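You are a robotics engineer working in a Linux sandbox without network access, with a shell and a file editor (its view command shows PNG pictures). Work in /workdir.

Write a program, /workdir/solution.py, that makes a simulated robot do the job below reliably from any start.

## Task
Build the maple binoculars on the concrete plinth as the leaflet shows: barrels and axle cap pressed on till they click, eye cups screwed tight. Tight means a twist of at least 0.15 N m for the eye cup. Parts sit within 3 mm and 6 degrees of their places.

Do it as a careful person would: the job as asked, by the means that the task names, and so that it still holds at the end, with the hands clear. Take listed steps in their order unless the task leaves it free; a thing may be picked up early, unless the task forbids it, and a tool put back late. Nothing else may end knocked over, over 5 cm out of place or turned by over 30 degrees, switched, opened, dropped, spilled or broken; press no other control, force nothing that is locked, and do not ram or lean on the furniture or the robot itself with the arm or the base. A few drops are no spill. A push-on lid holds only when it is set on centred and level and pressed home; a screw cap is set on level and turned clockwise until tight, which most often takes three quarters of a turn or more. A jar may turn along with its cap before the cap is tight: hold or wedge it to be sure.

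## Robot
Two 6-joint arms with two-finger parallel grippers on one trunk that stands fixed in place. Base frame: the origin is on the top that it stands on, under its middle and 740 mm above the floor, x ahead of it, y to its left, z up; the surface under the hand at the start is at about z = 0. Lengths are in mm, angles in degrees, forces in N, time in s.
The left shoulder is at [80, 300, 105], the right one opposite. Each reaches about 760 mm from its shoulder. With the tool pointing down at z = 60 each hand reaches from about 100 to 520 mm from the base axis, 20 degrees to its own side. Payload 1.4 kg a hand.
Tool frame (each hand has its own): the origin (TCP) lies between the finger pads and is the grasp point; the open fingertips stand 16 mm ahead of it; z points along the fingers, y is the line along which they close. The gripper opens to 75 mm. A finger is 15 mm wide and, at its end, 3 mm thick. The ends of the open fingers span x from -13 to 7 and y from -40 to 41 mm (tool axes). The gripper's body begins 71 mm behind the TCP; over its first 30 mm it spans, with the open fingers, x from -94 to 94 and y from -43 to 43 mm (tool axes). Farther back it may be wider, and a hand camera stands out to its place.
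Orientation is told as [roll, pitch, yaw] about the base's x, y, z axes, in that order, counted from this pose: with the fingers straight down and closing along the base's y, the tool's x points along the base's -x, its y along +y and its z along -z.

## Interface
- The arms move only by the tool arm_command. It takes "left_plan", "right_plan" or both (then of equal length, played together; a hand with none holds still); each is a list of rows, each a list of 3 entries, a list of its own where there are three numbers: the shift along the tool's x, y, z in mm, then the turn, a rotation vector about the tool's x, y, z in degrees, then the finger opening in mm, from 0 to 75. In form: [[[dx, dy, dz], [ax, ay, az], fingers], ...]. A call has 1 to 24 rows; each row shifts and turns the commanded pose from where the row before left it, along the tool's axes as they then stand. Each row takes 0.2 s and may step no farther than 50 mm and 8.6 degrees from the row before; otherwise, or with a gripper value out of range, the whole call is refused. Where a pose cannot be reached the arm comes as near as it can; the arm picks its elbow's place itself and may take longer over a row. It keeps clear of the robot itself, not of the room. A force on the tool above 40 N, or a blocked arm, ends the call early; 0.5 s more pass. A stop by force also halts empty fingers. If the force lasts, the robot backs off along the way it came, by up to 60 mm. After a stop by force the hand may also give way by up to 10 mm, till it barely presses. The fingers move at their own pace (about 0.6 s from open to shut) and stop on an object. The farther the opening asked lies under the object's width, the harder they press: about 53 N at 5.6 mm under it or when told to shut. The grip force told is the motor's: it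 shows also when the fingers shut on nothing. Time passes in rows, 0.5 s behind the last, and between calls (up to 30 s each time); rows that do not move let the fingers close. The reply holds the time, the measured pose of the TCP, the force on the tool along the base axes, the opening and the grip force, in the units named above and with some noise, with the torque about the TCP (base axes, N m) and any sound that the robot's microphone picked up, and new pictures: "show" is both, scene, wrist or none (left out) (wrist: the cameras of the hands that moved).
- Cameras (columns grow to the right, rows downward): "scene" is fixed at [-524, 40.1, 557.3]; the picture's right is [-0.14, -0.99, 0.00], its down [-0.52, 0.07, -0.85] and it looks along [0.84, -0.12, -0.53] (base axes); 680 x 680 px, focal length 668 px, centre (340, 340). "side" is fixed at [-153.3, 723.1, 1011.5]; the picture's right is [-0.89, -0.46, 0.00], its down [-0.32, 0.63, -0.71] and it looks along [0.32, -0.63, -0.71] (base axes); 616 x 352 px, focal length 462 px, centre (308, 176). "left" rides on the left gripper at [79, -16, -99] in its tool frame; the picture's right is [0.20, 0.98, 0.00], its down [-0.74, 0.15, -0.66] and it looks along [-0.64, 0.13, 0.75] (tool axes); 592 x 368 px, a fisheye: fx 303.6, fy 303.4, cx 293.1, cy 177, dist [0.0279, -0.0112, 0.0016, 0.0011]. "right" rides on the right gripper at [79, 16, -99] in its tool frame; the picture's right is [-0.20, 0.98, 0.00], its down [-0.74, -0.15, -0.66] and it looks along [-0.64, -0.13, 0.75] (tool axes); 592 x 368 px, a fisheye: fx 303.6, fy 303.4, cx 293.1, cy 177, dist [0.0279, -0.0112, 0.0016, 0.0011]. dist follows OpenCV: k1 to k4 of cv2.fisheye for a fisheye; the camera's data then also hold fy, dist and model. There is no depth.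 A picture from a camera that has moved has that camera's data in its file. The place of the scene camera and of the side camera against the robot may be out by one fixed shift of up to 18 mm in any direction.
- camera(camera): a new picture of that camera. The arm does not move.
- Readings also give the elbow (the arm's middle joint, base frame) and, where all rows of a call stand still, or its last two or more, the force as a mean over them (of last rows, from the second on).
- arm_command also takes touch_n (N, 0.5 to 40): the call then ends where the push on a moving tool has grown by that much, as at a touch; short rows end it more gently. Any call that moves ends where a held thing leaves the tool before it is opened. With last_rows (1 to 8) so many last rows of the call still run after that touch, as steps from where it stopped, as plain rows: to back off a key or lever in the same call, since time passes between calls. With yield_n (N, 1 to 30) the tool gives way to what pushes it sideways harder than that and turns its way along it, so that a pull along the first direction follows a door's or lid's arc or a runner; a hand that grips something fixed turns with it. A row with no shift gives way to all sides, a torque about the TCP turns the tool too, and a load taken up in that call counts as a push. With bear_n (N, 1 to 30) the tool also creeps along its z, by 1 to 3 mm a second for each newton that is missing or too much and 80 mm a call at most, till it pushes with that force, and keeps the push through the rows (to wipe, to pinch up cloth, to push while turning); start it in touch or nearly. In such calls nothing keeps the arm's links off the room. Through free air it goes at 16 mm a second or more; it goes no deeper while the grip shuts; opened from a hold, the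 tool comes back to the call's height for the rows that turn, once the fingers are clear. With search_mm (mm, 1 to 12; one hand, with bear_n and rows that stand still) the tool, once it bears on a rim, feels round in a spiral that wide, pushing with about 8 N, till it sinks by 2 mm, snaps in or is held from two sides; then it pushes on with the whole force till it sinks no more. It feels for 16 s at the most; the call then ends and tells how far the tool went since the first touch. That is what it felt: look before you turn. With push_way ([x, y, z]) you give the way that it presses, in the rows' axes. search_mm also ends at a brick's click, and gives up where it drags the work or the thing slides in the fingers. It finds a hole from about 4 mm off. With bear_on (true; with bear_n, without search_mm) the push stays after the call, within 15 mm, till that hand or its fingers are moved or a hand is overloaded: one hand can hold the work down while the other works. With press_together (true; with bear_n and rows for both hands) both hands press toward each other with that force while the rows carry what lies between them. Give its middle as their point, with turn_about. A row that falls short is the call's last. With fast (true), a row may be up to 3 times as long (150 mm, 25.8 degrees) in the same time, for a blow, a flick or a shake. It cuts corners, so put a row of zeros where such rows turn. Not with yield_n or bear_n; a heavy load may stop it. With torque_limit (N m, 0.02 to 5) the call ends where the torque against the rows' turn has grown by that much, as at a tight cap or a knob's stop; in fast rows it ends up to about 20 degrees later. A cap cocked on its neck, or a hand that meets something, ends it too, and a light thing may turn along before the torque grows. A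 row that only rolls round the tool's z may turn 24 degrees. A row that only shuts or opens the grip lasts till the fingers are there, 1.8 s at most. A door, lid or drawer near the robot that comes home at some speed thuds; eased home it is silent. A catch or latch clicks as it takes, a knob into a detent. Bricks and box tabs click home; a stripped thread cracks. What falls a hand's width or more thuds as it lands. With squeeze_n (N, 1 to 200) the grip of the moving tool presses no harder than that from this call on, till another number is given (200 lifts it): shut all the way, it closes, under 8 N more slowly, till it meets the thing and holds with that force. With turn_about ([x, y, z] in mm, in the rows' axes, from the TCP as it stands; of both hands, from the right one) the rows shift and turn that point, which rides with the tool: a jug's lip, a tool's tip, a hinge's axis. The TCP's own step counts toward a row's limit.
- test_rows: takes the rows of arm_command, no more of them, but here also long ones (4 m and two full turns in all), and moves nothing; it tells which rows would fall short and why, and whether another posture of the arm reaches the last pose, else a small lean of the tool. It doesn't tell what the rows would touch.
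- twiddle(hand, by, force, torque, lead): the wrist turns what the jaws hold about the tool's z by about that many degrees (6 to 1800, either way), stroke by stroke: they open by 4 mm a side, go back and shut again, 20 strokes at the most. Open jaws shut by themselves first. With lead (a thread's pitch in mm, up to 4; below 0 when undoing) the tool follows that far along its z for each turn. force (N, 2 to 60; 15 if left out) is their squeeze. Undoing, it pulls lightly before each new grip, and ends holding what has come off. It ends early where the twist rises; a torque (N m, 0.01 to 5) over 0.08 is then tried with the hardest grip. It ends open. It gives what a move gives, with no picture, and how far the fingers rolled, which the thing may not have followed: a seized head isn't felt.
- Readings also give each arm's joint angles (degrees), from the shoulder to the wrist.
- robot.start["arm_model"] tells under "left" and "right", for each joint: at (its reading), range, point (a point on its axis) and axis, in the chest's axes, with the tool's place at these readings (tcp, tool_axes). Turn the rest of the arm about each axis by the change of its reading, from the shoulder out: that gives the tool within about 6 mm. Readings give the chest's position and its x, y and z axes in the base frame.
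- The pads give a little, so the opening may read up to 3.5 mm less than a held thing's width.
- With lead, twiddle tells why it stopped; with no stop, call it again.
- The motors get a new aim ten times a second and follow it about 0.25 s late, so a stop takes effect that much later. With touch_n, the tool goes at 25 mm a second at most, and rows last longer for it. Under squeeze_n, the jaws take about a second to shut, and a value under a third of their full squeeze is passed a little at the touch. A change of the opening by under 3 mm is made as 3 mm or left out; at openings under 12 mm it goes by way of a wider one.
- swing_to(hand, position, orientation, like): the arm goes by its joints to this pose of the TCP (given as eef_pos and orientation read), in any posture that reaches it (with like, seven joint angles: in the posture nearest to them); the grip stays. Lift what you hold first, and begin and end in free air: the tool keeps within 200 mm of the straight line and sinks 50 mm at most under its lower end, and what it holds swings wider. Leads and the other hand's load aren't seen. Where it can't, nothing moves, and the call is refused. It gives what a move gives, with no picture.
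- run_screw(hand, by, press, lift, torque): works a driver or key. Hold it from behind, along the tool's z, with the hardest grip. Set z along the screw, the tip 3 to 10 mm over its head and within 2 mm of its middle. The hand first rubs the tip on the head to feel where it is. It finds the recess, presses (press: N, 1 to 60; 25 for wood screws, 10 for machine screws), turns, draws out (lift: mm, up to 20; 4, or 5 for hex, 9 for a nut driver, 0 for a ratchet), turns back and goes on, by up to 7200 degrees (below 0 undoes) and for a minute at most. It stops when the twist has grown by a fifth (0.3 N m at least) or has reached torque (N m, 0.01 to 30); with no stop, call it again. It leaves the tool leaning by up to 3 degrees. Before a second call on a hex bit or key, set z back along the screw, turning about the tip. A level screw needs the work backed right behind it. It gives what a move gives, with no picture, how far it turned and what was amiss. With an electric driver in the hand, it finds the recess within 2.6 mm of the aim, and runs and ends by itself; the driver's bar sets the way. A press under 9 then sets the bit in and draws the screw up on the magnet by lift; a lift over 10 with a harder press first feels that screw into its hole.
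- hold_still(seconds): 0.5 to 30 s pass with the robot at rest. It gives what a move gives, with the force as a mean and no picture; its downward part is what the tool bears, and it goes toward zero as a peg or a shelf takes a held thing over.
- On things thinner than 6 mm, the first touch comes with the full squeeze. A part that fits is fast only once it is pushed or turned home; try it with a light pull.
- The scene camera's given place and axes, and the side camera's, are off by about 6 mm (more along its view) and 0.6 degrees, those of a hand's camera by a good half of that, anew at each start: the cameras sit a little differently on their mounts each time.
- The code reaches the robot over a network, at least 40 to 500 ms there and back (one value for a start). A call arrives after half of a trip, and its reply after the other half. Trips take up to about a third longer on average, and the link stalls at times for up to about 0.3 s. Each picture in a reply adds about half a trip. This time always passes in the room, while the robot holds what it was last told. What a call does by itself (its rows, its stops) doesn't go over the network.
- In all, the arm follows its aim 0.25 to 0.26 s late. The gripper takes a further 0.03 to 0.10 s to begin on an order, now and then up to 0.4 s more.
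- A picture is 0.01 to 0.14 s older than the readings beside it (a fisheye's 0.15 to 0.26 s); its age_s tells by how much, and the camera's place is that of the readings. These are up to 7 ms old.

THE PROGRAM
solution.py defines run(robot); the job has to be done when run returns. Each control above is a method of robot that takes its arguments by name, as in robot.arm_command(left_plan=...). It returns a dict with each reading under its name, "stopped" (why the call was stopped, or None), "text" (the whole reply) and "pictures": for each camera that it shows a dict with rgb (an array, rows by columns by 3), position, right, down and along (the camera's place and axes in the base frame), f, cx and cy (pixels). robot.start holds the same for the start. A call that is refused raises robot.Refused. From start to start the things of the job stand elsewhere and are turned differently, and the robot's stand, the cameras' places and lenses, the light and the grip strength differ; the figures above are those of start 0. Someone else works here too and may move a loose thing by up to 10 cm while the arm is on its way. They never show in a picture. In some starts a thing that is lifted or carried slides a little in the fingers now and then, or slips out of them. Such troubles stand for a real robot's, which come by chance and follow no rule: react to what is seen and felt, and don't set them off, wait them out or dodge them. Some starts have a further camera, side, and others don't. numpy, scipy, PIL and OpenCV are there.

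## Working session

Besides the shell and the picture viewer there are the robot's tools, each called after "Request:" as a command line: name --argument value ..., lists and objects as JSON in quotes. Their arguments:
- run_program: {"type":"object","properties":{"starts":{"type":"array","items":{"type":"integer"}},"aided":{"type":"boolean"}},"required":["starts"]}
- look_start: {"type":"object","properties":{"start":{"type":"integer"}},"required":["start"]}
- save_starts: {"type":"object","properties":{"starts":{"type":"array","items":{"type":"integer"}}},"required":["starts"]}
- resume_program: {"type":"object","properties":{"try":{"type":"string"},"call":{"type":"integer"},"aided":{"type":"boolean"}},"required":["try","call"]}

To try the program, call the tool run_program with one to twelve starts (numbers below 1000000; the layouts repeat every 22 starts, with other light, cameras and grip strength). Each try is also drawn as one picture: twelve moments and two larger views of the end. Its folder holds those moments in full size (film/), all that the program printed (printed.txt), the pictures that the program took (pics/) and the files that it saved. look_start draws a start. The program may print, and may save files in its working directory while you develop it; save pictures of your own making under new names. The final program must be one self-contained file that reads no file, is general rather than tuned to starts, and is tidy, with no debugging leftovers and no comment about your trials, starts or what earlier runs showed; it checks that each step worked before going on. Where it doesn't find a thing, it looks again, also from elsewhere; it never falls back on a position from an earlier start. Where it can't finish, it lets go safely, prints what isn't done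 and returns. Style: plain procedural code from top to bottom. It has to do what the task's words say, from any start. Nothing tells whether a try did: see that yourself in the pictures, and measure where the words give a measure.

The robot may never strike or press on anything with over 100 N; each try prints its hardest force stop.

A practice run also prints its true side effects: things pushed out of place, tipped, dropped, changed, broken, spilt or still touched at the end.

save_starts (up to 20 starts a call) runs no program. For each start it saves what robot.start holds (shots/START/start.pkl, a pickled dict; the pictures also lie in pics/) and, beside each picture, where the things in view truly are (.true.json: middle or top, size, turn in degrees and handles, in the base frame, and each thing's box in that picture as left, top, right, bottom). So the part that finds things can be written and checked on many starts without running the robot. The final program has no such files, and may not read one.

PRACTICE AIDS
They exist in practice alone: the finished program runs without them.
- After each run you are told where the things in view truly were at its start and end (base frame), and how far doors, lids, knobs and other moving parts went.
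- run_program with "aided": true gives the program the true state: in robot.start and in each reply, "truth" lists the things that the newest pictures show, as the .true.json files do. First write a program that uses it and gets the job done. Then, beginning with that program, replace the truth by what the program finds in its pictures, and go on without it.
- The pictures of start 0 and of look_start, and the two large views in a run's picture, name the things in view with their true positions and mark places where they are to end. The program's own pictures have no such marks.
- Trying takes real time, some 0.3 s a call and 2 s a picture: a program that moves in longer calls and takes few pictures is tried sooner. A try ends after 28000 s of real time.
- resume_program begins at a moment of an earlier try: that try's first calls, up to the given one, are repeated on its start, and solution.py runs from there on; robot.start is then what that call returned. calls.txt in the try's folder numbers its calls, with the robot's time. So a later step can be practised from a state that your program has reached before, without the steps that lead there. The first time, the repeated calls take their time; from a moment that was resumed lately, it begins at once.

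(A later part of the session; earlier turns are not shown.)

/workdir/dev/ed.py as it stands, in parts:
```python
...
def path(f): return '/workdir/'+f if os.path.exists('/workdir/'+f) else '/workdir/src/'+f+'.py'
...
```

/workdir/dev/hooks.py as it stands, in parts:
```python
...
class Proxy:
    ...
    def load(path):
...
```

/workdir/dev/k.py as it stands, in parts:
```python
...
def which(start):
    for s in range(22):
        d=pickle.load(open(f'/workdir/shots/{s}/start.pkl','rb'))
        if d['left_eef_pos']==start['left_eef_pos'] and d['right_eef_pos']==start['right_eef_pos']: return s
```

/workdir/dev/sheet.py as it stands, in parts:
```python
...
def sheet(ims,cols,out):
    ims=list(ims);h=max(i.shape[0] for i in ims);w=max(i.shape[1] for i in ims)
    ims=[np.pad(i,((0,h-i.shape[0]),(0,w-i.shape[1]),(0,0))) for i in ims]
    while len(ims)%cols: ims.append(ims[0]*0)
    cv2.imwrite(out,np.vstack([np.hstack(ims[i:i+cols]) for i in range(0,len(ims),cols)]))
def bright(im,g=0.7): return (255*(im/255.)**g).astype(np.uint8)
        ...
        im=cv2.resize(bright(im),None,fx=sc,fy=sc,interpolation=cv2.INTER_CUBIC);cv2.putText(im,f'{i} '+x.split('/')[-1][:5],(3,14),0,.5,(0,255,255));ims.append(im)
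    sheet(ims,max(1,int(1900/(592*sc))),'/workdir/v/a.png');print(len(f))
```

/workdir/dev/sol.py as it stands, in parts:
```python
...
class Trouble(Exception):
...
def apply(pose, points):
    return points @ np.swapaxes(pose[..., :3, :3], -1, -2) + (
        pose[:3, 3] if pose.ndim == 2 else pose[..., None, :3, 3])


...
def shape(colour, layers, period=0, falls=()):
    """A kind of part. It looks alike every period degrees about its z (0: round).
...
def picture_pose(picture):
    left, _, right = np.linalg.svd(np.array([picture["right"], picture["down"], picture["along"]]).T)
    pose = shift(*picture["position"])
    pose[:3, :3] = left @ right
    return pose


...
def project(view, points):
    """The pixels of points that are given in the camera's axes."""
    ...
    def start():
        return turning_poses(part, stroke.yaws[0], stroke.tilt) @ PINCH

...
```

```bash
cd /workdir; cat src/8_build.py
```

```text
# ---------------------------------------------------------------- the leaflet

def leaflet_steps(plinth):
    """The steps in their order. Sides count from the plinth's label: -1 is left, 1 is right.

    A part goes over or into its guides (a step, and x and z of the guide's top) till it lies on its bed.
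    """
    steps = []

    def step(name, guides, bed, level, side=0):
        steps.append(Record(name=name, guides=guides, bed=bed, level=level, side=side, number=len(steps),
                            meant=None, part=None, done=False))
        return steps[-1]

    base, sides = Record(part=plinth), (-1, 1)
    hoods = {side: step("lens hood", [(base, side * BARREL_X, 32)], base, 22) for side in sides}
    for side in sides:
        step("lens", [(hoods[side], 0, 33)], hoods[side], 25.7)
    pegs = {side: (step("barrel", [(hoods[side], 0, 33)], hoods[side], 25.7), 0, 75) for side in sides}
    bridge = step("bridge", [pegs[-1], pegs[1]], pegs[-1][0], 52)
    pins = {side: (step("prism housing", [pegs[side]], bridge, 10, side), 20, 78) for side in sides}
    yoke = step("yoke", [pins[-1], pins[1]], pins[-1][0], 32)
    focus = step("focus ring", [(bridge, 0, 74)], yoke, 11)
    dioptre = step("dioptre ring", [pins[1]], yoke, 11)
    step("axle cap", [(bridge, 0, 74)], focus, 13)
    left = step("long eyepiece", [pins[-1]], yoke, 11)
    right = step("short eyepiece", [pins[1]], dioptre, 12)
    step("eye cup", [pins[-1]], left, 26)
    step("eye cup", [pins[1]], right, 14)
    return steps


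def standing(step):
    return step.part.pose if step.part else seat(step)[0]


def seat(step):
    """Where a step's part belongs, as the parts under it now stand, and how far above that it meets its guides."""
    tops = np.array([apply(standing(guide), np.array([x, 0, z])) for guide, x, z in step.guides])
    bed = standing(step.bed)
    facing = heading(tops[1] - tops[0]) if len(tops) > 1 else heading(bed[:, 0]) + 180 * (step.side > 0)
    level = (bed @ [*apply(inv(bed), tops.mean(0))[:2], step.level, 1])[2]
    return shift(*tops.mean(0)[:2], level) @ turn(2, facing), tops[:, 2].max() - level


DROP = {"lens": 3}  # let go this far above the seat, as the fingers cannot follow
THREAD = {"eye cup": 3.7}  # rests this far above the seat till it is screwed down
PRESSED = ("barrel", "axle cap")
HOVER = 4.5
CHAMFERS = 1.2  # how far a part goes down over its guides' top before it has to fit
SWAY = [0.3, 0.3, 0.02, 0.05, 0.05, 0.1]  # how a guide may move from one picture to the next
PLAY = 0.8  # between a part and its guide
ENTERED = 1.8  # a part that has gone this far below the top of its guides is on them


def grip_for(step, part, pose):
    """The best way to take a part from this pose straight to its seat, once the steps before are done; or None."""
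    if lies(pose):
        return None
    before = [other for other in job.steps[:step.number] if not other.part]
    gone = [other for other in job.parts if not other.built and other.name in {s.name for s in before} - {step.name}]
    job.planned = [fixture(SHAPES[other.name], seat(other)[0]) for other in before]
    place, depth = seat(step)
    goals = shift(z=DROP.get(part.name, 0)) @ place @ spins(part.form, 20)
    ways = holds(part, pose, gone)
    for way in ways:
        way.cost += np.maximum(way.tilts - 30, 0) / 3  # the flatter the hand, the less its camera tells of rims
    grip = best_grip(part, ways, goals, depth + 3, gone)
    job.planned = []
    return grip


# ---------------------------------------------------------------- moving a part to where it can be taken

def spots(part, arms):
    """Free places on the table for a part, the handiest for these arms first."""
    room = free_room(part) - part.form.size * 0.75
    radii = [norm(CELLS - arm.base[:3, 3], axis=1) for arm in job.arms.values()]
    mover = np.min([norm(CELLS - arm.base[:3, 3], axis=1) for arm in arms], 0)
    plinth = named("plinth")[0]
    builder = radii[np.argmin([norm(plinth.pose[:3, 3] - arm.base[:3, 3]) for arm in job.arms.values()])]
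    cost = 150 / np.clip(room, 1, 60) + ((mover - 340) / 150) ** 2 + ((builder - 320) / 150) ** 2
    cost += 3 * np.exp(-distance_to(plinth.form.layers, apply(inv(plinth.pose), CELLS)) / 60)
    cost[(room < 15) | (CELLS[:, 0] < 20)] = np.inf
    while np.isfinite(cost.min()):
        spot = CELLS[cost.argmin()]
        cost[norm(CELLS - spot, axis=1) < 35] = np.inf
        yield spot


def set_downs(part, spot, pose):
    """The poses in which a part that is taken from a pose may be let go to stand on a spot. From lying, it may lean."""
    if lies(pose):
        return np.vstack([shift(*spot) @ turn(2, ALL_ROUND[::2]) @ tipped(part.form, lean, heading(-pose[2])) for lean in (0, 14, 28)])
    return shift(*spot) @ turn(2, job.random.uniform(0, 360, 1) if part.form.period else ALL_ROUND)


def best_move(step, part):
    """The grip that moves a part, standing it up if it lies, to where it is easily taken to its seat; or None."""
    def standing_on(spot):
        grip = best_grip(part, ways, set_downs(part, spot, part.pose), 10)
        return grip, grip and grip_for(step, part, at_rest(part.form, grip.goal))

    def lying_on(spot):
        goals = shift(*spot) @ turn(2, job.random.uniform(0, 360, 1)) @ shift(*-part.pose[:2, 3]) @ part.pose
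        grip = best_grip(part, ways, goals, 10)
        return grip, grip and best_grip(part, holds(part, grip.goal), set_downs(part, spot, grip.goal), 10)

    ways, options = holds(part, part.pose), []
    if not ways:
        return None
    for attempt in (standing_on, lying_on) if lies(part.pose) else (standing_on,):
        for spot in itertools.islice(spots(part, [way.arm for way in ways]), 24):
            grip, onward = attempt(spot)
            if onward:
                grip.cost, grip.onward_cost = grip.cost + onward.cost, onward.cost
                options.append(grip)
            if len(options) == 4:
                break
        if options:
            break
    return cheapest(options)


def tracks(part, middle):
    """Shifts along the table that take a part into easier reach or freer room, each with its gain, the best first."""
    shifts = np.vstack([turn(2, ALL_ROUND)[:, :3, 0] * length for length in (35, 65)])
    places = middle + np.linspace(0, 1, 5)[:, None, None] * shifts
    cells = np.round((places - CELLS[0]) / CELL).astype(int)
    room = free_room(part).reshape(MAP_SHAPE)[cells[..., 0], cells[..., 1]] - 0.75 * part.form.size
    radius = np.min([norm(places - arm.base[:3, 3], axis=-1) for arm in job.arms.values()], 0)
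    cost = np.maximum(np.abs(radius - 380) - 120, 0) / 2 - np.minimum(room, 40) / 4
    gains = cost[0] - cost[-1] - np.maximum(np.minimum(room[0], 5) - room.min(0), 0)
    return [(gains[i], shifts[i]) for i in np.argsort(-gains) if gains[i] > 4]


# How far behind a part's edge and how far below its top the fingertips may go to push it, and the cost of that.
HOOKS = np.array([(7, -1, 10), (11, 1, 6), (16, 3, 2), (16, 7, 0)])


def hook_behind(arm, part, edge, track):
    """The easiest pose of the shut fingers behind a point of a part's upper edge, to draw it along a track."""
    hooks, tilts, rolls = grid(range(len(HOOKS)), (0, 20, 35, 48, 54, 58, 61), (-105, -90, 0, 90, 105)).T
    behind, below, cost = HOOKS[hooks.astype(int)].T
    tools = pointing(heading(edge - arm.base[:3, 3]), tilts) @ turn(2, rolls)
    behind = behind + 6 * np.abs(tools[:, :3, 0] @ unit(track))
    tools[:, :3, 3] = edge - np.outer(behind, unit(track)) - np.outer(below, UP)
    tools = tools @ shift(z=-6) @ inv(PINCH)
    cost = np.where(room_to(arm, part.form, inv(part.pose) @ tools, 0) > 0, cost + 27 + tilts / 15 + wariness(tools), np.inf)
    for share in (0, 0.5, 1):
        fine = np.isfinite(cost)
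        cost[fine] += hand_cost(arm, shift(*share * track) @ tools[fine], 0, ignore=[part]) / 2
    return Record(part=part, arm=arm, tool=inv(part.pose) @ tools[cost.argmin()], track=track, cost=cost.min())


def best_push(part):
    """The best way to push a part to where it is easier to grip; or None."""
    body = apply(part.pose, np.vstack(part.form.body))
    middle = np.r_[body[:, :2].mean(0), min(body[:, 2].max(), 50)]
    sides, options = ConvexHull(body[:, :2]).equations, []
    for gain, track in tracks(part, middle):
        if options and cheapest(options).cost < 30 - gain:
            break
        way = unit(track)
        facing = np.maximum(-sides[:, :2] @ way[:2], 0.01)
        for aside in (0, -0.3, 0.3) if part.form.period else (0,):
            point = middle + aside * part.form.size * np.cross(UP, way)
            depths = -(sides[:, :2] @ point[:2] + sides[:, 2]) / facing
            for arm in job.arms.values() if depths.min() > 0 and facing[depths.argmin()] > 0.75 else []:
                push = hook_behind(arm, part, point - depths.min() * way, track)
                push.cost += 10 * abs(aside) + 20 * (1 - facing[depths.argmin()]) - gain
                options += [push] if np.isfinite(push.cost) else []
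    return cheapest(options)


def push_along(push):
    """Hooks the shut fingers behind a part and draws it along the table. It has to be looked for afterwards."""
    arm, part = push.arm, push.part
    job.tried.append(part.pose @ push.tool)

    def over(height):
        return shift(z=height) @ part.pose @ push.tool @ PINCH

    take_over(arm)
    arm.opening = 0.0
    travel(arm, way_to(arm, over(8))[0])
    sight(arm, part)
    free_move(arm, way_to(arm, over(8)))
    sight(arm, part)
    drive(arm, straight(arm, over(8)))
    settle(arm, PINCH, over(8), weighing(np.eye(4), [2, 2, 3, 3, 3, 4]), 3)
    down = straight(arm, over(0), 2)
    path = np.vstack([down, down[-1:], down[-1:], glide(arm, down[-1], PINCH, shift(*push.track + 12 * unit(push.track)) @ over(0), 4)])
    forces = np.clip(np.arange(len(path)) - len(down) + 1, 0, 2)
    command(arm, [aim + strain_for(arm, joints, force) for aim, joints, force in zip(leading(arm, path)[0], path, forces)])
    lose(part, part.pose[:3, 3] + push.track)
    leave(arm)


CRAMPED = 26  # a way to carry or push a part that costs more than this is likely to fail


def easing(step, part, ignore=None):
    """The best way to carry a part to a better place, else to push it, were a neighbour not there; or None."""
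    parts = job.parts
    job.parts = [other for other in parts if other is not ignore]
    try:
        move = best_move(step, part)
        return move if move and move.cost < CRAMPED else cheapest([move, best_push(part)])
    finally:
        job.parts = parts


def move_nearer(step, part):
    """Moves a part that cannot be taken straight to its seat, or first a part that is in its way. Tells whether it could."""
    move = easing(step, part)
    for other in sorted(job.parts, key=lambda other: norm((other.pose - part.pose)[:3, 3]))[1:4]:
        later = [later for later in job.steps if later.name == other.name and not later.part]
        if later and not other.built and (not move or move.part is part and move.cost > CRAMPED):
            freed = easing(step, part, other)
            if freed and (not move or freed.cost < move.cost - 8):
                move = best_move(later[0], other) or move
    if move and "track" in vars(move):
        push_along(move)
    elif move:
        pick(move)
        put_down(move.arm)
    return bool(move)


def set_aside(arm):
    """Puts the held part back on the table: standing on a handy spot, else where it was taken, else lying."""
    part = held_by(arm)
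    way = Record(arm=arm, tools=inv(in_hand(part))[None], cost=np.zeros(1), width=part.width)
    places = list(itertools.islice(spots(part, [arm]), 24))
    choices = [shift(*spot) @ turn(2, ALL_ROUND) for spot in places]
    if norm(touch_down(part.form, part.taken_from) - part.taken_from) < 5:
        choices.append(part.taken_from[None])
    for spot, rest in itertools.product(places, part.form.fallen):
        choices.append(np.vstack([shift(*spot) @ turn(2, yaw) @ rest @ spins(part.form, 30) for yaw in ALL_ROUND[::2]]))
    for poses in choices:
        grip = best_grip(part, [way], poses, 10)
        if grip:
            part.planned = grip.goal @ grip.tool
            return put_down(arm)
    raise Trouble(f"there is no place to put the {part.name} down")


# ---------------------------------------------------------------- putting a part on

def best_spin(arm, step):
    """How to turn the held part about its axis so that the hand has the most room at the seat."""
    part = held_by(arm)
    (place, depth), options = seat(step), spins(part.form, 10)
    tools = shift(z=DROP.get(part.name, 0)) @ place @ options @ inv(in_hand(part))
    cost = hand_cost(arm, tools, part.width + 10, depth + 3)
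    planned = np.array([norm(rotvec(tool @ inv(part.planned))) for tool in tools])
    return options[np.argmin(np.minimum(cost, 50) + planned / 30)]


def off_seat(part, step):
    """How a part stands against its seat: x, y and z in the seat's axes, and its turn about the vertical."""
    pose = inv(seat(step)[0]) @ world_pose(part)
    return np.r_[pose[:3, 3], wrap(heading(pose[:, 0]), part.form.period) if part.form.period else 0]


def by_seat(step, spin, offset):
    """The pose that stands against the seat by such an offset."""
    return seat(step)[0] @ shift(*offset[:3]) @ turn(2, offset[3]) @ spin


def level_out(arm, goal):
    """Takes the held part to a pose, minding its slant more than its place."""
    part = held_by(arm)
    free_move(arm, straight(arm, goal))
    settle(arm, in_hand(part), goal, weighing(np.eye(4), [1.5, 1.5, 2, 0.7, 0.7, 1 if part.form.period else 6]))


def bring_over(arm, step):
    """Carries the held part to just above its guides. Gives its turn about its axis."""
    part, spin = held_by(arm), best_spin(arm, step)

    def over(height):
        return by_seat(step, spin, [0, 0, seat(step)[1] + height, 0])

    travel(arm, way_to(arm, over(HOVER))[0])
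    check_hold(arm)
    free_move(arm, way_to(arm, over(HOVER)))
    check_hold(arm)
    level_out(arm, over(HOVER))
    return spin


def shoulder_sweep(arm, point):
    """How the shoulder shifts and turns the hand at this point for each mm that it raises it."""
    sweep = jacobian(chain(true_base(arm), posture(arm)), point)[:, 1]
    return sweep / sweep[2]


def dip(arm, distance):
    """Lowers the held part by the shoulder alone, which stirs no other joint."""
    start = posture(arm)
    rate = jacobian(chain(true_base(arm), start), world_pose(held_by(arm))[:3, 3])[2, 1]
    drive(arm, np.linspace(start, start - np.eye(6)[1] * distance / rate, 4)[1:])


def line_up(arm, step, spin, offset):
    """Holds the part so that a dip takes it through this offset. Gives the offset that it will truly pass."""
    part, allowed = held_by(arm), slant(world_pose(held_by(arm))) + 2.5
    tolerances = [0.25, 0.25, 1.5, 3, 3, {0: 8, 180: 0.3, 360: 0.8}[part.form.period]]
    for attempt in range(9):
        for guide, _, _ in step.guides:
            add_doubt(guide.part, SWAY)
        check_hold(arm)
        entry = by_seat(step, spin, offset)
        sweep = shoulder_sweep(arm, entry[:3, 3])
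        weights = weighing(np.eye(4), tolerances) @ (np.eye(6) - np.outer(sweep * [1, 1, 0, 1, 1, 1], np.eye(6)[2]))
        goal = nudge(entry, sweep * (HOVER + CHAMFERS))
        miss = gap(world_pose(part), goal)
        if norm(weights @ miss) < 1.2 + 0.1 * attempt or attempt > 1 and norm(miss[:2]) > 5:
            break
        if slant(world_pose(part)) > allowed:
            level_out(arm, shift(z=3) @ goal)
            allowed = slant(world_pose(part)) + 2.5
        else:
            settle(arm, in_hand(part), goal, weights * 0.8, 2)
    now = off_seat(part, step)
    return now - (now[2] - offset[2]) * np.r_[sweep[:3] @ seat(step)[0][:3, :3], 0]


def strain_for(arm, joints, force):
    """How far the commands have to lead the joints for the hand to bear down with this force."""
    poses = chain(true_base(arm), joints)
    return -force * jacobian(poses, (poses[6] @ lead_point(arm))[:3, 3])[2] / DEG / 1000 / STIFFNESS


def press(arm, forces):
    """Presses the held part straight down with each force in turn, unless it slides off. Tells whether it has clicked."""
    joints, start, job.heard = posture(arm), world_pose(held_by(arm)), ""
    rest = rest_aim(arm, joints) + friction(arm, joints) * (JOINTS == 1)
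    for low, high in zip((0,) + forces, forces):
        command(arm, [rest + strain_for(arm, joints, force) for force in np.linspace(low, high, 5)[1:]])
        if job.heard or arm.aim is None or norm(gap(start, world_pose(held_by(arm)))[:2]) > 4:
            break
    relax(arm)
    return "snap" in job.heard or "click" in job.heard


def slide_home(arm, step, spin, offset):
    """Lowers the part down its guides, and jiggles it where it stops short. Tells whether it is on them at all."""
    part, goal = held_by(arm), DROP.get(step.name, 0) + THREAD.get(step.name, 0)
    mouth = seat(step)[1] - ENTERED
    for attempt in range(8):
        jiggle = job.random.normal(size=4) * [1, 1, 0, 2] * (attempt > 1)
        depth = max(goal - 2, off_seat(part, step)[2] - (40 if attempt == 0 else 8))
        drive(arm, straight(arm, by_seat(step, spin, np.r_[offset[:2], depth, offset[3]] + jiggle), 3))
        if off_seat(part, step)[2] < min(goal + 1.3 + 0.4 * attempt, mouth):
            return True
    if off_seat(part, step)[2] < mouth - 2:
        raise Trouble(f"the {part.name} sticks on its way down")
    return False


def engage(arm, step, spin):
    """Tries the held part on its guides till it slides down them, or clicks home.

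    A picture leaves the part's place in doubt, most of all along the line of sight. That doubt is kept as a cloud
    of possible errors, which each blocked try thins out by where and how high it was blocked.
    """
    part = held_by(arm)
    (place, depth), gripped = seat(step), part.pose
    sight_line = unit(place[:3, 3] + depth * UP - (tool_pose(arm) @ mount(arm))[:3, 3]) @ place[:3, :3]
    errors = job.random.normal(size=(2000, 4)) * [0.35, 0.35, 0.7, 0.3]
    errors[::3] *= [3.5, 3.5, 1.5, 2.5]
    errors += np.outer(job.random.standard_t(4, 2000), np.r_[sight_line, 0])
    belief = np.ones(len(errors))
    span = part.form.layers[0].x1 * (len(step.guides) > 1)

    def fits(offsets):
        miss = offsets[..., None, :] + errors
        return 1 / (1 + (np.hypot(miss[..., 0], np.abs(miss[..., 1]) + span * DEG * np.abs(miss[..., 3])) / PLAY) ** 6)

    def height():
        return off_seat(part, step)[2] - depth

    for _ in range(12):
        options = -errors[job.random.choice(len(errors), 150, p=belief / belief.sum())] * [1, 1, 0, span > 0]
        wanted = options[np.argmax(fits(options) @ belief)] + [0, 0, depth - CHAMFERS, 0]
        offset = line_up(arm, step, spin, wanted)
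        if step.name in PRESSED and norm(gap(gripped, part.pose)[:3]) > 2:
            raise Trouble(f"the {part.name} has slid in the fingers")
        if step.name in PRESSED and norm((offset - wanted)[:2]) > 1:
            continue
        dip(arm, max(height(), 0) + 5)
        blocked_at = height()
        if step.name in PRESSED:
            if press(arm, (10, 17, 23, 29, 35)):
                return
        else:
            if height() > -3:
                press(arm, (4,))
            if min(blocked_at, height()) < -ENTERED and slide_home(arm, step, spin, wanted):
                return
        belief *= (1.04 - fits(offset)) * (0.1 + np.exp(-0.5 * (blocked_at + errors[:, 2]) ** 2))
        dip(arm, min(height(), 0) - HOVER - 1.5)
    raise Trouble(f"the {part.name} does not go on")


SETTLING = [0.7, 0.7, 1, 0.7, 0.7, 1.5]  # how a part may come to rest on its guides


def resting(step):
    return shift(z=THREAD.get(step.name, 0)) @ seat(step)[0]


def find_on_guides(arm, step, part):
    """Looks at what height a part has come to rest on its guides. Tells how plainly its edges and colour show there."""
    def fit_at(height):
        part.pose = shift(z=height) @ resting(step)
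        reset_doubt(part, np.multiply(SETTLING, 1.5))
        return try_part(view, part) or Record(share=0)

    part.built = True
    view = look(arm)
    part.built = False
    fit = view.seen.get(part.number)
    if not fit or fit.share < 0.7:
        fit = fit_at(max(np.arange(0, seat(step)[1] + 3, 3), key=lambda height: fit_at(height).share - 0.2 * (height > 0)))
        if fit.share > 0.5:
            use_fit(view, part, fit)
    return min(fit.share, 4 * colour_share(view, part, seen_pose(view, part), part.form.colour))


def count_as_built(step, part):
    if off_seat(part, step)[2] > THREAD.get(step.name, 0) + 3 or slant(part.pose) > 5:
        raise Trouble(f"the {part.name} has stuck above its seat")
    part.built, step.part = True, part


def put_on(arm, step):
    part = held_by(arm)
    engage(arm, step, bring_over(arm, step))
    let_go(arm, resting(step), SETTLING)
    leave(arm)
    if find_on_guides(arm, step, part) < 0.2:
        lose(part, part.pose[:3, 3])
        raise Trouble(f"the {part.name} has not stayed on")
    count_as_built(step, part)


# ---------------------------------------------------------------- screwing

STROKE_STEP = 5  # degrees for a row
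TIGHT = 0.5  # N m as read, of which up to 0.2 is the joints' friction


def turning_poses(part, yaws, tilt):
    """Tool poses round an upright part's axis."""
    return shift(*part.pose[:3, 3]) @ site_tools(SITES[part.name][0], np.asarray(yaws), tilt)


def best_stroke(part):
    """The arm, tilt and yaws, in clockwise order, of the longest easy turn about a part's axis."""
    yaws, options = np.arange(540, -180, -STROKE_STEP), []
    for arm, tilt in itertools.product(job.arms.values(), range(10, 40, 5)):
        cost = hand_cost(arm, turning_poses(part, yaws[:len(yaws) // 2], tilt), SITES[part.name][0].width + 12, ignore=[part])
        for count in (7, 11, 15, 19):
            worst = np.lib.stride_tricks.sliding_window_view(np.tile(cost, 2), count).max(1)
            first = worst.argmin()
            options.append(Record(arm=arm, tilt=tilt, yaws=yaws[first:first + count],
                                  cost=worst[first] + 100 / count + tilt / 5 + (arm is not job.working)))
    if not np.isfinite(cheapest(options).cost):
        raise Trouble(f"there is no room to turn the {part.name}")
    return cheapest(options)


def turn_through(arm, path):
    """Turns the gripped part, bearing down lightly, and row by row once it resists. Tells whether it is tight."""
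    aims = [aim + strain_for(arm, joints, 4) for aim, joints in zip(leading(arm, path)[0], path)]
    command(arm, aims, torque_limit=0.15)
    twists = [0, 0]
    for aim in aims[norm(path - posture(arm), axis=1).argmin() + 1:] if arm.aim is None else []:
        twists.append(command(arm, [aim, aim])[arm.name + "_wrist_torque"][2])
        if arm.aim is None:
            set_fingers(arm, 45)
            raise Trouble(f"the {arm.name} arm was stopped as it turned")
        if twists[-1] > TIGHT or min(twists[-3:]) > 0.7 * TIGHT:
            return True
    return False


def untwist(arm, part):
    """Turns a tight part back a little. That takes no torque: what it sits on returns to the middle of its play."""
    axis = shift(*part.pose[:3, 3])
    drive(arm, straight(arm, axis @ turn(2, 5) @ inv(axis) @ tool_pose(arm) @ PINCH))


def screw_tight(step):
    """Turns a step's part clockwise, stroke by stroke, till it is tight on its seat."""
    part = step.part
    stroke = best_stroke(part)
    arm, width = stroke.arm, SITES[part.name][0].width

    def postures():
        return solve(true_base(arm), turning_poses(part, stroke.yaws, stroke.tilt))

    def start():
        return turning_poses(part, stroke.yaws[0], stroke.tilt) @ PINCH

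    take_over(arm)
    arm.opening = width + 12
    travel(arm, way_to(arm, start(), [part])[0])
    look(arm)
    free_move(arm, way_to(arm, start(), [part]))
    view = look(arm)
    if part.number not in view.seen and colour_share(view, part, seen_pose(view, part), part.form.colour) < 0.3:
        step.part = None
        lose(part, part.pose[:3, 3])
        raise Trouble(f"the {part.name} has fallen off")
    free_move(arm, straight(arm, start()))
    for _ in range(60):
        add_doubt(part, [0.3, 0.3, 0.4, 0.1, 0.1, 0])
        look(arm)
        settle(arm, PINCH, start(), weighing(turn(2, stroke.yaws[0]), [1, 0.7, 1.2, 1.5, 1.5, 4]))
        set_fingers(arm, 0)
        gripped = width - 6 < arm.width < width + 2
        tight = gripped and turn_through(arm, postures()[1:])
        if tight:
            untwist(arm, part)
        set_fingers(arm, width + 12)
        if not gripped:
            raise Trouble(f"the grip on the {part.name} has failed")
        if tight:
            break
        free_move(arm, postures()[norm(postures() - posture(arm), axis=1).argmin()::-1])
    leave(arm)
    look(arm)
    if not tight or off_seat(part, step)[2] > 2:
        raise Trouble(f"the {part.name} is not tight on its seat")
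```

```bash
cd /workdir; cat dev/hooks.py; cat dev/dv.py; cat /tmp/off.py; cat build.py; ls shots | head -40; ls runs | tail -40
```

```text
"""Development hooks: wraps functions of the solution's namespace for logging. Not part of the final program."""
import sys,pickle,time,json,os,traceback;sys.path.insert(0,'/workdir/dev')
from dv import *
import types,builtins
class Budget(Exception): pass
class NS:
    def __init__(s,g): s.__dict__=g
def out(*a): print(*a,file=open('log.txt','a'))
class Proxy:
    def __init__(s,robot): s._r=robot;s.start=robot.start;s.n=0;s.pics=0;s.clock=robot.start.get('clock',0);s.last=robot.start;s.rgb=None;s.notes=[];s.truth=None
    def __getattr__(s,name):
        f=getattr(s._r,name)
        if name=='Refused': return f
        def call(**kw):
            s.n+=1
            try: r=f(**kw)
            except Exception as e: out('   #%d %s REFUSED %s'%(s.n,name,e));s.notes.append('#%d refused %s'%(s.n,str(e)[:80]));raise
            pickle.dump((s.n,name,kw,{k:v for k,v in r.items() if k!='pictures'}),open('log.pkl','ab'))
            if 'clock' in r: s.clock=r['clock'];s.last=r
            if name=='camera': s.pics+=1;s.pic=list(r['pictures'].values())[0];s.rgb=s.pic['rgb'];s.truth=r.get('truth')
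            ex=[l for l in r['text'].split('\n') if l and not l.startswith(('left_','right_','clock','chest','right joints','left joints','picture','Picture','truth','stops so far'))]
            if name not in('camera',) and (ex or r['stopped']):
                t='#%d %s %s'%(s.n,r['stopped'] or '',' | '.join(ex)[:300]);out('   !!',t)
                if ('leant' in t or r['stopped']) and 'torque grew' not in t: s.notes.append(t[:70])
            return r
        return call
SKIP=('robot','mishaps')
def install(g,robot,save=True,trace=()):
    S=NS(g);P=Proxy(robot);t0=time.time();H=types.SimpleNamespace(S=S,P=P,tag='',looks=0,verbose=True,out=out,depth=0)
    def say(*a): out('[%d]'%P.n+' '*H.depth,*a)
    H.say=say
    def snap(name):
        d={k:v for k,v in vars(S.job).items() if k not in SKIP}
        forms={id(v):k for k,v in list(S.SHAPES.items())+[(k,v) for k,v in g.items() if isinstance(v,types.SimpleNamespace) and hasattr(v,'layers')]}
        class Pk(pickle.Pickler):
            def persistent_id(s,o): return forms.get(id(o))
        os.makedirs('st',exist_ok=True);Pk(open(f'st/{P.n:04d}_{name}.pkl','wb')).dump((P.n,d))
    H.snap=snap
    def load(path):
        class Un(pickle.Unpickler):
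            def persistent_load(s,k): return S.SHAPES.get(k) or g[k]
        n,d=Un(open(glob.glob('/workdir/runs/'+path+'*')[0],'rb')).load();vars(S.job).clear();vars(S.job).update(d);S.job.robot=P;P.n=n;S.job.mishaps=(S.Trouble,P.Refused,ValueError,IndexError,TypeError)
        for t in S.job.fixtures+S.job.leaflet: t.built=True
        for t in S.job.steps: vars(t).setdefault('meant',None)
        for k,v in dict(tried=[],last_grip=np.eye(4),last_place=None,planned=[],heard='',missed=[]).items(): vars(S.job).setdefault(k,v)
        for a in S.job.arms.values():
            a.balls=S.hand_balls(a.mount[:3,3]);vars(a).setdefault('rows',99);vars(a.view).setdefault('doubted',{})
            if hasattr(a,'lead') and len(a.lead)==4: a.aim=None;del a.lead
            if not hasattr(a,'lead'): a.lead=S.LEAD_MEAN.copy();a.lead_doubt=np.diag(S.LEAD_SPREAD.ravel()**2);a.sent=None if a.aim is None else S.chain(a.base,a.aim)[6];a.kick=np.array([S.KICK,S.KICK])
    H.load=load
    def resume():
        def miss(p):
            run,name=p.split('/st/');r=[x[3] for x in log(run) if x[0]<=int(name[:4]) and 'right_joint angles' in x[3]][-1]
            return sum(np.abs(np.subtract(r[k],robot.start[k])).sum() for k in('right_joint angles','left_joint angles'))
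        p=min(open('/workdir/dev/resume.txt').read().split(),key=miss);out('resumed',p,miss(p));load(p);S.take_readings(robot.start)
    H.resume=resume
    look=g['look']
    def look2(arm,*a,**k):
        H.looks+=1
        if P.n>H.max_calls: raise Budget('dev calls')
        if save:
            pre=dict(arm=arm.name,strain=arm.strain,width=arm.width,errors={n:a_.error.copy() for n,a_ in S.job.arms.items()},doubt=S.job.doubt.astype(np.float32),call=P.n+1,
                     parts=[{**vars(p),'form':None,'holder':p.holder and p.holder.name} for p in S.job.parts],mounts={n:a_.mount for n,a_ in S.job.arms.items()})
        h=S.held_by(arm);hp=h and h.pose
        v=look(arm,*a,**k)
        if save:
            os.makedirs('ov',exist_ok=True);pre['pic']={k:x for k,x in P.pic.items() if k!='rgb'};pre['png']=cv2.imencode('.png',P.rgb)[1];pre['truth']=P.truth
            pickle.dump(pre,open('ov/%04d.pkl'%P.n,'wb'))
            im=overlay(S,v,P.rgb,1.5);cv2.putText(im,'%d %s %s'%(P.n,arm.name,H.tag),(3,14),0,.5,(0,255,255));cv2.imwrite('ov/%04d.jpg'%P.n,im,[1,90])
        t=''
        if h:
            M=np.kron(np.eye(2),S.mount(arm)[:3,:3]);t='HELD lost'
            if h.number in v.seen: t='HELD %d%% step %s'%(100*v.seen[h.number].share,M@v.seen[h.number].step)+(' SLID' if S.norm(S.gap(hp,h.pose))>1e-9 else '')
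        if H.verbose: say('look',arm.name[0],len(S.job.parts),t,' '.join('%s%d:%.0f'%(q.name.split()[-1][:3],q.number,100*v.seen[q.number].share) for q in S.job.parts if q.number in v.seen and (q.built or q.number==0 or S.norm(v.seen[q.number].pose[:3,3])<200)))
        return v
    g['look']=look2
    def parts():
        for q in sorted(S.job.parts,key=lambda q:q.name): w=S.world_pose(q);out('   ',q.number,q.name,w[:3,3],'slant %.1f'%S.slant(w),'yaw %.0f'%S.heading(w[:,2 if S.slant(w)>45 else 0]),'built'*q.built)
    H.parts=parts
    def wrap(name,before=None,after=None,snapshot=False):
        if name not in g: return
        f=g[name]
        def w(*a,**k):
            if snapshot: snap(name)
            if before: say(name,before(*a,**k))
            H.depth+=1
            try: r=f(*a,**k)
            finally: H.depth-=1
            if after: say(name,'->',after(r,*a,**k))
            return r
        g[name]=w
    H.wrap=wrap
    def rel(arm):
        p=S.held_by(arm);st=getattr(H,'step',None)
        if not p or not st: return ''
        pl,d=S.seat(st);e=S.gap(pl,S.world_pose(p));w=S.world_pose(p);A=cam_axes(arm,pl)
        return 'al/ac %s over-top %.1f over-seat %.1f tilt %s yaw %.1f F %s w %.1f'%(A@e[:2],e[2]-d,e[2],A@w[:2,2]/S.DEG,S.off_seat(p,st)[3],P.last[arm.name+'_force'],arm.width)
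    def cam_axes(arm,pl):
        u=S.unit((pl-S.tool_pose(arm)@S.mount(arm))[:2,3]);return np.array([u,[-u[1],u[0]]])
    H.rel=rel
    def st(arm,step,*a,**k): H.step=step;H.tag=step.name;return step.name
    def pk(grip):
        arm,part=grip.arm,grip.part;H.tag='pick '+part.name;H.step=None;T=part.pose@grip.tool
        return '%s %s%d at %s slant %.0f w %.0f cost %.1f tilt %.0f q %s -> %s slant %.0f q %s'%(arm.name,part.name,part.number,part.pose[:2,3].round(),S.slant(part.pose),grip.width,grip.cost,-np.arcsin(T[2,0])/S.DEG,S.solve(S.true_base(arm),T).round(),grip.goal[:3,3].round(),S.slant(grip.goal),S.solve(S.true_base(arm),grip.goal@grip.tool).round())
    wrap('pick',pk,lambda r,grip:'width %.1f in hand off plan %s'%(grip.arm.width,S.gap(S.inv(grip.tool),S.in_hand(grip.part))),True)
    wrap('move_nearer',lambda step,part:part.name,lambda r,step,part:'%s %s slant %.1f'%(r,part.pose[:3,3],S.slant(part.pose)),True)
    wrap('carry_out',lambda step:'=== %d %s cpu %.0f real %.0f'%(step.number,step.name,time.process_time(),time.time()-t0),lambda r,step:'PLACED %s %s slant %.1f'%(step.name,S.off_seat(step.part,step),S.slant(step.part.pose)) if r else '',True)
    wrap('push_along',lambda p:'%s %s'%(p.part.name,p.part.pose[:2,3]),lambda r,p:'F %s'%P.last[S.job.working.name+'_force'],True)
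    H.push=lambda r:r and '%s cost %.0f tip %s track %s q %s tilt %.0f'%(r.arm.name,r.cost,((r.part.pose@r.tool@[.7,0,16,1])[:3]-r.part.pose[:3,3]).round(),r.track[:2].round(),S.solve(S.true_base(r.arm),r.part.pose@r.tool).round(),180-S.slant(r.part.pose@r.tool));wrap('best_push',None,lambda r,part:H.push(r));wrap('level_out',None,lambda r,arm,goal:rel(arm))
    wrap('best_move',None,lambda r,step,part:r and 'cost %.1f onward %.1f'%(r.cost,r.onward_cost))
    f_anchor=g['anchor']
    def anchor(arm):
        q=arm.told.copy();st=arm.strain.copy();f_anchor(arm)
        if S.norm(arm.told-q)>.35: say('anchor moved',arm.told-q,'strain',st,'->',arm.strain)
    g['anchor']=anchor
    wrap('label_sign',None,lambda r,v:'%.1f'%r)
    wrap('screw_tight',lambda p:'',None,True);wrap('best_stroke',None,lambda r,p:'%s tilt %d yaws %s cost %.1f'%(r.arm.name,r.tilt,r.yaws[[0,-1]],r.cost))
    wrap('turn_through',None,lambda r,arm,p:'%s Tz %s w %.1f grip %s z %.2f'%(r,[x for n,x in H.tz if n>=P.n-H.since(arm)],arm.width,P.last[arm.name+'_grip_force'],[S.off_seat(s.part,s)[2] for s in S.job.steps if s.part][-1]))
    H.tz=[];f_cmd=g['command'];H.t0=0
    def command(arm,aims,*a,**k):
        if 'torque_limit' in k: H.tz=[]
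        r=f_cmd(arm,aims,*a,**k);H.tz.append((P.n,r[arm.name+'_wrist_torque'][2]));return r
    g['command']=command;H.since=lambda arm:999
    wrap('find_on_guides',None,lambda r,arm,step,part:'%.2f %s'%(r,S.off_seat(part,step)));wrap('finish',lambda:'')
    wrap('search',lambda *a,**k:str(S.lacking()));wrap('set_aside',lambda a:'',None,True);wrap('survey',None,lambda r:(H.parts(),'')[1])
    H.budget=10;H.max_calls=2000
    def print2(*a):
        say('PRINT',*a);builtins.print(P.n,*a)
        if isinstance(sys.exc_info()[1],(ValueError,IndexError,TypeError)): out(traceback.format_exc())
        if 'Trying again' in str(a[0]):
            H.budget-=1
            if H.budget==0: raise Budget('dev budget')
    g['print']=print2
    wrap('put_on',st,None,True)
    wrap('engage',st,lambda r,arm,*a,**k:rel(arm),True)
    wrap('line_up',None,lambda r,arm,step,spin,o:'PECK want %s got %s yaw %.2f %.2f'%(*[cam_axes(arm,S.seat(step)[0])@S.seat(step)[0][:2,:2]@x[:2] for x in(o,r)],o[3],r[3]))
    for n in('dip','slide_home','press'): wrap(n,None,lambda r,arm,*a,**k:rel(arm)+' %s'%(r or ''))
    f_settle=g['settle']
    def settle(arm,point,goal,weights,*a,**k):
        n=P.n;m0=S.gap(S.tool_pose(arm)@point,goal);r=f_settle(arm,point,goal,weights,*a,**k)
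        say('settle %d steps'%(P.n-n),m0,'->',S.gap(S.tool_pose(arm)@point,goal),'%.1f'%r);return r
    g['settle']=settle
    f_inch=g['inch']
    def inch(arm,change,*a,**k):
        q=arm.read.copy();kk=arm.kick.copy();r=f_inch(arm,change,*a,**k)
        pickle.dump((P.n,H.tag,q,kk,change,arm.read-q,arm.lead.copy()),open('inch.pkl','ab'));return r
    g['inch']=inch
    f_amend=g['amend']
    def amend(arm,now,goal,weights):
        q=arm.read.copy();f_amend(arm,now,goal,weights)
        if H.verbose>1: say('  amend',S.gap(now,goal),'%.1f'%S.norm(weights@S.gap(now,goal)),'dq',arm.read-q)
    g['amend']=amend;H.step=None
    def finish():
        builtins.print('calls',P.n,'looks',H.looks,'real %.0f cpu %.0f'%(time.time()-t0,time.process_time()),P.notes[:4])
    H.finish=finish
    return H
import sys,pickle,time,json,glob;sys.path.insert(0,'/workdir/dev')
import numpy as np,cv2
from sheet import sheet,bright
np.set_printoptions(precision=2,suppress=True,linewidth=200)
def overlay(S,view,rgb,sc=1.5,crop=None,parts=None):
    im=cv2.resize(bright(rgb[...,::-1]),None,fx=sc,fy=sc,interpolation=cv2.INTER_CUBIC)
    for p in (parts or S.job.parts):
        if p.holder not in (None,view.arm) or not S.in_picture(view,p): continue
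        A=S.seen_pose(view,p);P,_=S.visible_edges(view,p,A)
        for u in (S.project(view,S.apply(A,P))+.5)*sc-.5:
            im[min(int(u[1]+.5),im.shape[0]-1),min(int(u[0]+.5),im.shape[1]-1)]=(0,255,255) if p.number in view.seen else (255,0,255)
    for c in cv2.findContours(view.hand,cv2.RETR_LIST,cv2.CHAIN_APPROX_SIMPLE)[0]: cv2.polylines(im,[(c*sc).astype(np.int32)],True,(255,128,0))
    if crop: im=im[int(crop[1]*sc):int(crop[3]*sc),int(crop[0]*sc):int(crop[2]*sc)]
    return np.ascontiguousarray(im[::-1,::-1])
PAL=np.array([(60,140,60),(150,150,150),(200,230,230),(110,190,240),(30,60,130),(0,0,255),(255,80,0),(0,220,255),(160,120,60),(0,0,0)],np.uint8)
def cmap(view): return np.ascontiguousarray(PAL[view.colours][::-1,::-1])
def things(s):
    th={}
    for f in sorted(glob.glob(f'/workdir/shots/{s%22}/pics/*.true.json')):
        for t in json.load(open(f))['things']: th[(t['name'],tuple(t['centre']))]=t
    return list(th.values())
def log(run):
    out=[];f=open(f'/workdir/runs/{run}/log.pkl','rb')
    try:
        while True: out.append(pickle.load(f))
    except EOFError: return out
def recs(f):
    out=[];f=open(f,'rb')
    try:
        while True: out.append(pickle.load(f))
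    except EOFError: return out
def show(run,nums,cols=2,crop=None,sc=1,name='a'):
    ims=[]
    for n in nums:
        im=cv2.imread(f'/workdir/runs/{run}/ov/{n:04d}.jpg')
        if crop: im=im[crop[1]:crop[3],crop[0]:crop[2]].copy();cv2.putText(im,str(n),(3,14),0,.5,(0,255,255))
        ims.append(cv2.resize(im,None,fx=sc,fy=sc,interpolation=cv2.INTER_CUBIC))
    sheet(ims,cols,f'/workdir/v/{name}.png')
import numpy as np,cv2;import sys,os,time;sys.path.insert(0,'/workdir/dev');os.makedirs('/tmp/w',exist_ok=True);os.chdir('/tmp/w')
import sol as S,hooks,types
H=hooks.install(vars(S),types.SimpleNamespace(start={},Refused=KeyError));hooks.out=print;H.out=print
#!/usr/bin/env python3
# usage: build.py [devtail.py]  -> solution.py (and dev/sol.py without the tail)
import glob,sys
src=''.join(open(f).read() for f in sorted(glob.glob('/workdir/src/[0-9]*.py')))
open('/workdir/dev/sol.py','w').write(src)
if len(sys.argv)>1:
    if sys.argv[1]=='final': open('/workdir/solution.py','w').write(src)
    else: open('/workdir/solution.py','w').write(src+''.join('\n\n'+open(f).read() for f in sys.argv[1:]))
print(len(src.split('\n')),'lines')
0
1
10
100
101
102
103
104
105
106
107
108
109
11
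110
111
112
113
114
115
116
117
118
12
13
14
15
16
17
18
19
2
20
21
3
38
4
5
6
7
038_start33
038_start34
038_start35
038_start36
038_start38
038_start41
039_start20
039_start21
039_start22
039_start23
039_start24
039_start25
039_start27
039_start31
039_start32
039_start37
039_start39
039_start40
040_start44
040_start46
040_start48
040_start50
040_start51
040_start52
040_start53
040_start56
040_start57
040_start58
040_start63
040_start65
041_start44
041_start45
041_start46
041_start47
041_start48
041_start49
041_start50
041_start51
041_start52
041_start53
```

```bash
cd /workdir; grep -l "leant" runs/*/printed.txt runs/*/*.txt 2>/dev/null | sort -u | tail -30; ls runs/041_start51; head -60 runs/041_start51/log.txt
```

```text
runs/011_start9/printed.txt
runs/012_start9/printed.txt
runs/028_start14/log.txt
runs/028_start14/printed.txt
runs/041_start51/log.txt
runs/041_start51/printed.txt
calls.txt
film
film.png
inch.pkl
log.pkl
log.txt
ov
pics
printed.txt
solution.py
st
[6]  look r 6  bar0:86
[9]  look r 7  bar0:91
[11]  look r 7  bar0:90
[15]  look r 8  bar0:92
[17]  look r 8  
[18]  anchor moved [-0.48 -0.   -0.03  0.38  0.07  0.47] strain [-5.13  1.92  1.69  3.67  9.63  4.1 ] -> [ 0.24  0.01 -0.09 -0.38 -0.07 -0.58]
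   !! #19  the right forearm leant on something, up to 15 N
   !! #20  the right forearm leant on something, up to 18 N
[21]  look l 7  hoo0:83
   !! #22  the right forearm leant on something, up to 16 N
   !! #23  the right forearm leant on something, up to 17 N
[24]  look l 11  
   !! #25  the right forearm leant on something, up to 17 N
[26]  look l 11  hoo0:81
   !! #27  the right forearm leant on something, up to 15 N
   !! #28  the right forearm leant on something, up to 18 N
   !! #29  the right forearm leant on something, up to 15 N
[30]  look l 13  hoo0:51
   !! #31  the right forearm leant on something, up to 17 N
[31]  search ['focus ring', 'dioptre ring', 'axle cap', 'long eyepiece']
   !! #32  the right forearm leant on something, up to 14 N
[35]   look l 16  
[37]   look l 17  
[41]   look r 18  
[41]  label_sign -> -4.1
[41]  label_sign -> -4.1
[41]  label_sign -> -4.1
    17 axle cap [578.81 -59.46  -0.01] slant 0.0 yaw -0 
    13 barrel [425.63 581.28  31.1 ] slant 100.6 yaw -131 
    0 barrel [348.05 -71.81  31.29] slant 100.5 yaw -163 
    9 bridge [468.19 312.62   0.01] slant 0.1 yaw 104 
    16 dioptre ring [463.41  67.92   0.  ] slant 0.0 yaw 0 
    5 eye cup [249.67  89.92  -0.07] slant 0.0 yaw 0 
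    11 eye cup [422.16 444.9   -0.02] slant 0.0 yaw -0 
    14 focus ring [505.59 487.23  -0.01] slant 0.0 yaw -0 
    3 lens [127.01  89.25   0.07] slant 0.0 yaw 0 
    4 lens [199.98 169.26   0.02] slant 0.0 yaw 0 
    6 lens hood [120.37 -22.3    0.01] slant 0.0 yaw 0 
    8 lens hood [306.65 300.    -0.01] slant 0.0 yaw -0 
    15 long eyepiece [616.48 497.4    0.01] slant 0.0 yaw -0 
    12 plinth [395.73 165.08   0.11] slant 0.0 yaw -10 
    2 prism housing [453.33 -43.17  -0.07] slant 0.2 yaw -129 
    10 prism housing [306.3  389.39  -0.  ] slant 0.1 yaw 41 
    7 short eyepiece [ 442.92 -264.57    0.02] slant 0.0 yaw -0 
    1 yoke [ 348.87 -219.8    -0.04] slant 0.1 yaw 138 
[41] survey -> 
[41] pick left bridge9 at [468. 313.] slant 0 w 42 cost 5.5 tilt 25 q [ 6. 34. 86. 57. 25. 80.] -> [396. 165. 100.] slant 0 q [-23.   9.  98.  49.  -5. -13.]
[46]  look l 18  bar0:82
[49]  look l 18  bri9:98 hoo8:94 bar0:67
[50]  settle 0 steps [-1.1  -0.42  0.32  0.19  0.17  0.08] -> [-1.1  -0.42  0.32  0.19  0.17  0.08] 0.9
[52]  look l 18  bri9:98 hoo8:91
[53] pick -> width 40.1 in hand off plan [-0.37 -0.74 -0.45  0.09  0.31 -0.11]
[58] DROP bridge [467.39 311.3   76.75] slant 70
[60] search ['bridge']
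[62]  look l 18  bar0:82
[62] PRINT DROPPED bridge z77 s70 -> [] mine ['0']
[62] pick left prism housing10 at [306. 390.] slant 0 w 48 cost 4.1 tilt 17 q [ 17.  -1. 129.  37.  -7. -23.] -> [344. 174. 110.] slant 0 q [-24.   5.  97.  62.  -4. -14.]
[64]  look l 18  hoo8:88
[67]  look l 18  hou10:94 hoo8:89
[69]  settle 1 steps [-0.26  1.13 -1.65 -0.26  0.03  0.09] -> [ 0.47 -0.89 -0.38 -0.44 -0.25 -0.23] 0.8
```

```bash
cd /workdir; ls shots/7/pics shots/0/pics; cat dev/sheet.py; cat shots/7/pics/*scene.json | head -50; cat > /tmp/w1.py <<'E'
import sys;sys.path.insert(0,'/workdir/dev')
import sol as S,pickle,numpy as np,cv2
from sheet import sheet,bright
ims=[]
for s in map(int,sys.argv[2:]):
    st=pickle.load(open(f'/workdir/shots/{s}/start.pkl','rb'))
    pic=st['pictures'].get(sys.argv[1])
    if pic is None: continue
    v=S.Record(focal=np.array([pic['f']]*2),centre=np.array([pic['cx'],pic['cy']]),dist=None)
    T=S.inv(S.picture_pose(pic));im=bright(np.asarray(pic['rgb'])[...,::-1]).copy()
    for y in(-300,300):
        for r,c in((100,(0,255,255)),(200,(0,255,0)),(300,(0,0,255))):
            P=np.c_[S.AROUND*r+[60,y],np.zeros(180)]
            cv2.polylines(im,[S.project(v,S.apply(T,P)).astype(np.int32)],True,c,1)
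    cv2.putText(im,str(s),(3,20),0,.7,(0,255,255),2)
    ims.append(cv2.resize(im,None,fx=480/im.shape[1],fy=480/im.shape[1],interpolation=cv2.INTER_AREA))
h=max(i.shape[0] for i in ims)
ims=[cv2.copyMakeBorder(i,0,h-i.shape[0],0,480-i.shape[1],0) for i in ims]
sheet(ims,4,'/workdir/v/a.png')
E
./build.py; python3 /tmp/w1.py scene 0 1 2 3 4 5 6 7 8 9 10 11
```

```text
shots/0/pics:
000_left.json
000_left.png
000_left.true.json
000_right.json
000_right.png
000_right.true.json
000_scene.json
000_scene.png
000_scene.true.json
000_side.json
000_side.png
000_side.true.json

shots/7/pics:
000_left.json
000_left.png
000_left.true.json
000_right.json
000_right.png
000_right.true.json
000_scene.json
000_scene.png
000_scene.true.json
000_side.json
000_side.png
000_side.true.json
import cv2,glob,numpy as np,sys
def sheet(ims,cols,out):
    ims=list(ims);h=max(i.shape[0] for i in ims);w=max(i.shape[1] for i in ims)
    ims=[np.pad(i,((0,h-i.shape[0]),(0,w-i.shape[1]),(0,0))) for i in ims]
    while len(ims)%cols: ims.append(ims[0]*0)
    cv2.imwrite(out,np.vstack([np.hstack(ims[i:i+cols]) for i in range(0,len(ims),cols)]))
def bright(im,g=0.7): return (255*(im/255.)**g).astype(np.uint8)
if __name__=='__main__':
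    f=sorted(x for x in glob.glob(sys.argv[1]+'/pics/*.png') if '000_' not in x)
    a,b=int(sys.argv[2]),int(sys.argv[3]);sc=float(sys.argv[4]) if len(sys.argv)>4 else 1
    ims=[]
    for i,x in list(enumerate(f))[a:b]:
        im=cv2.imread(x)
        if 'left' in x or 'right' in x: im=im[::-1,::-1]
        im=cv2.resize(bright(im),None,fx=sc,fy=sc,interpolation=cv2.INTER_CUBIC);cv2.putText(im,f'{i} '+x.split('/')[-1][:5],(3,14),0,.5,(0,255,255));ims.append(im)
    sheet(ims,max(1,int(1900/(592*sc))),'/workdir/v/a.png');print(len(f))
{"position": [12.3, 1040.0, 406.1], "right": [-0.9328, -0.3603, 0.0], "down": [-0.1205, 0.312, -0.9424], "along": [0.3396, -0.8791, -0.3344], "f": 580.8, "cx": 340.0, "cy": 340.0, "age_s": 0.116}2584 lines
```

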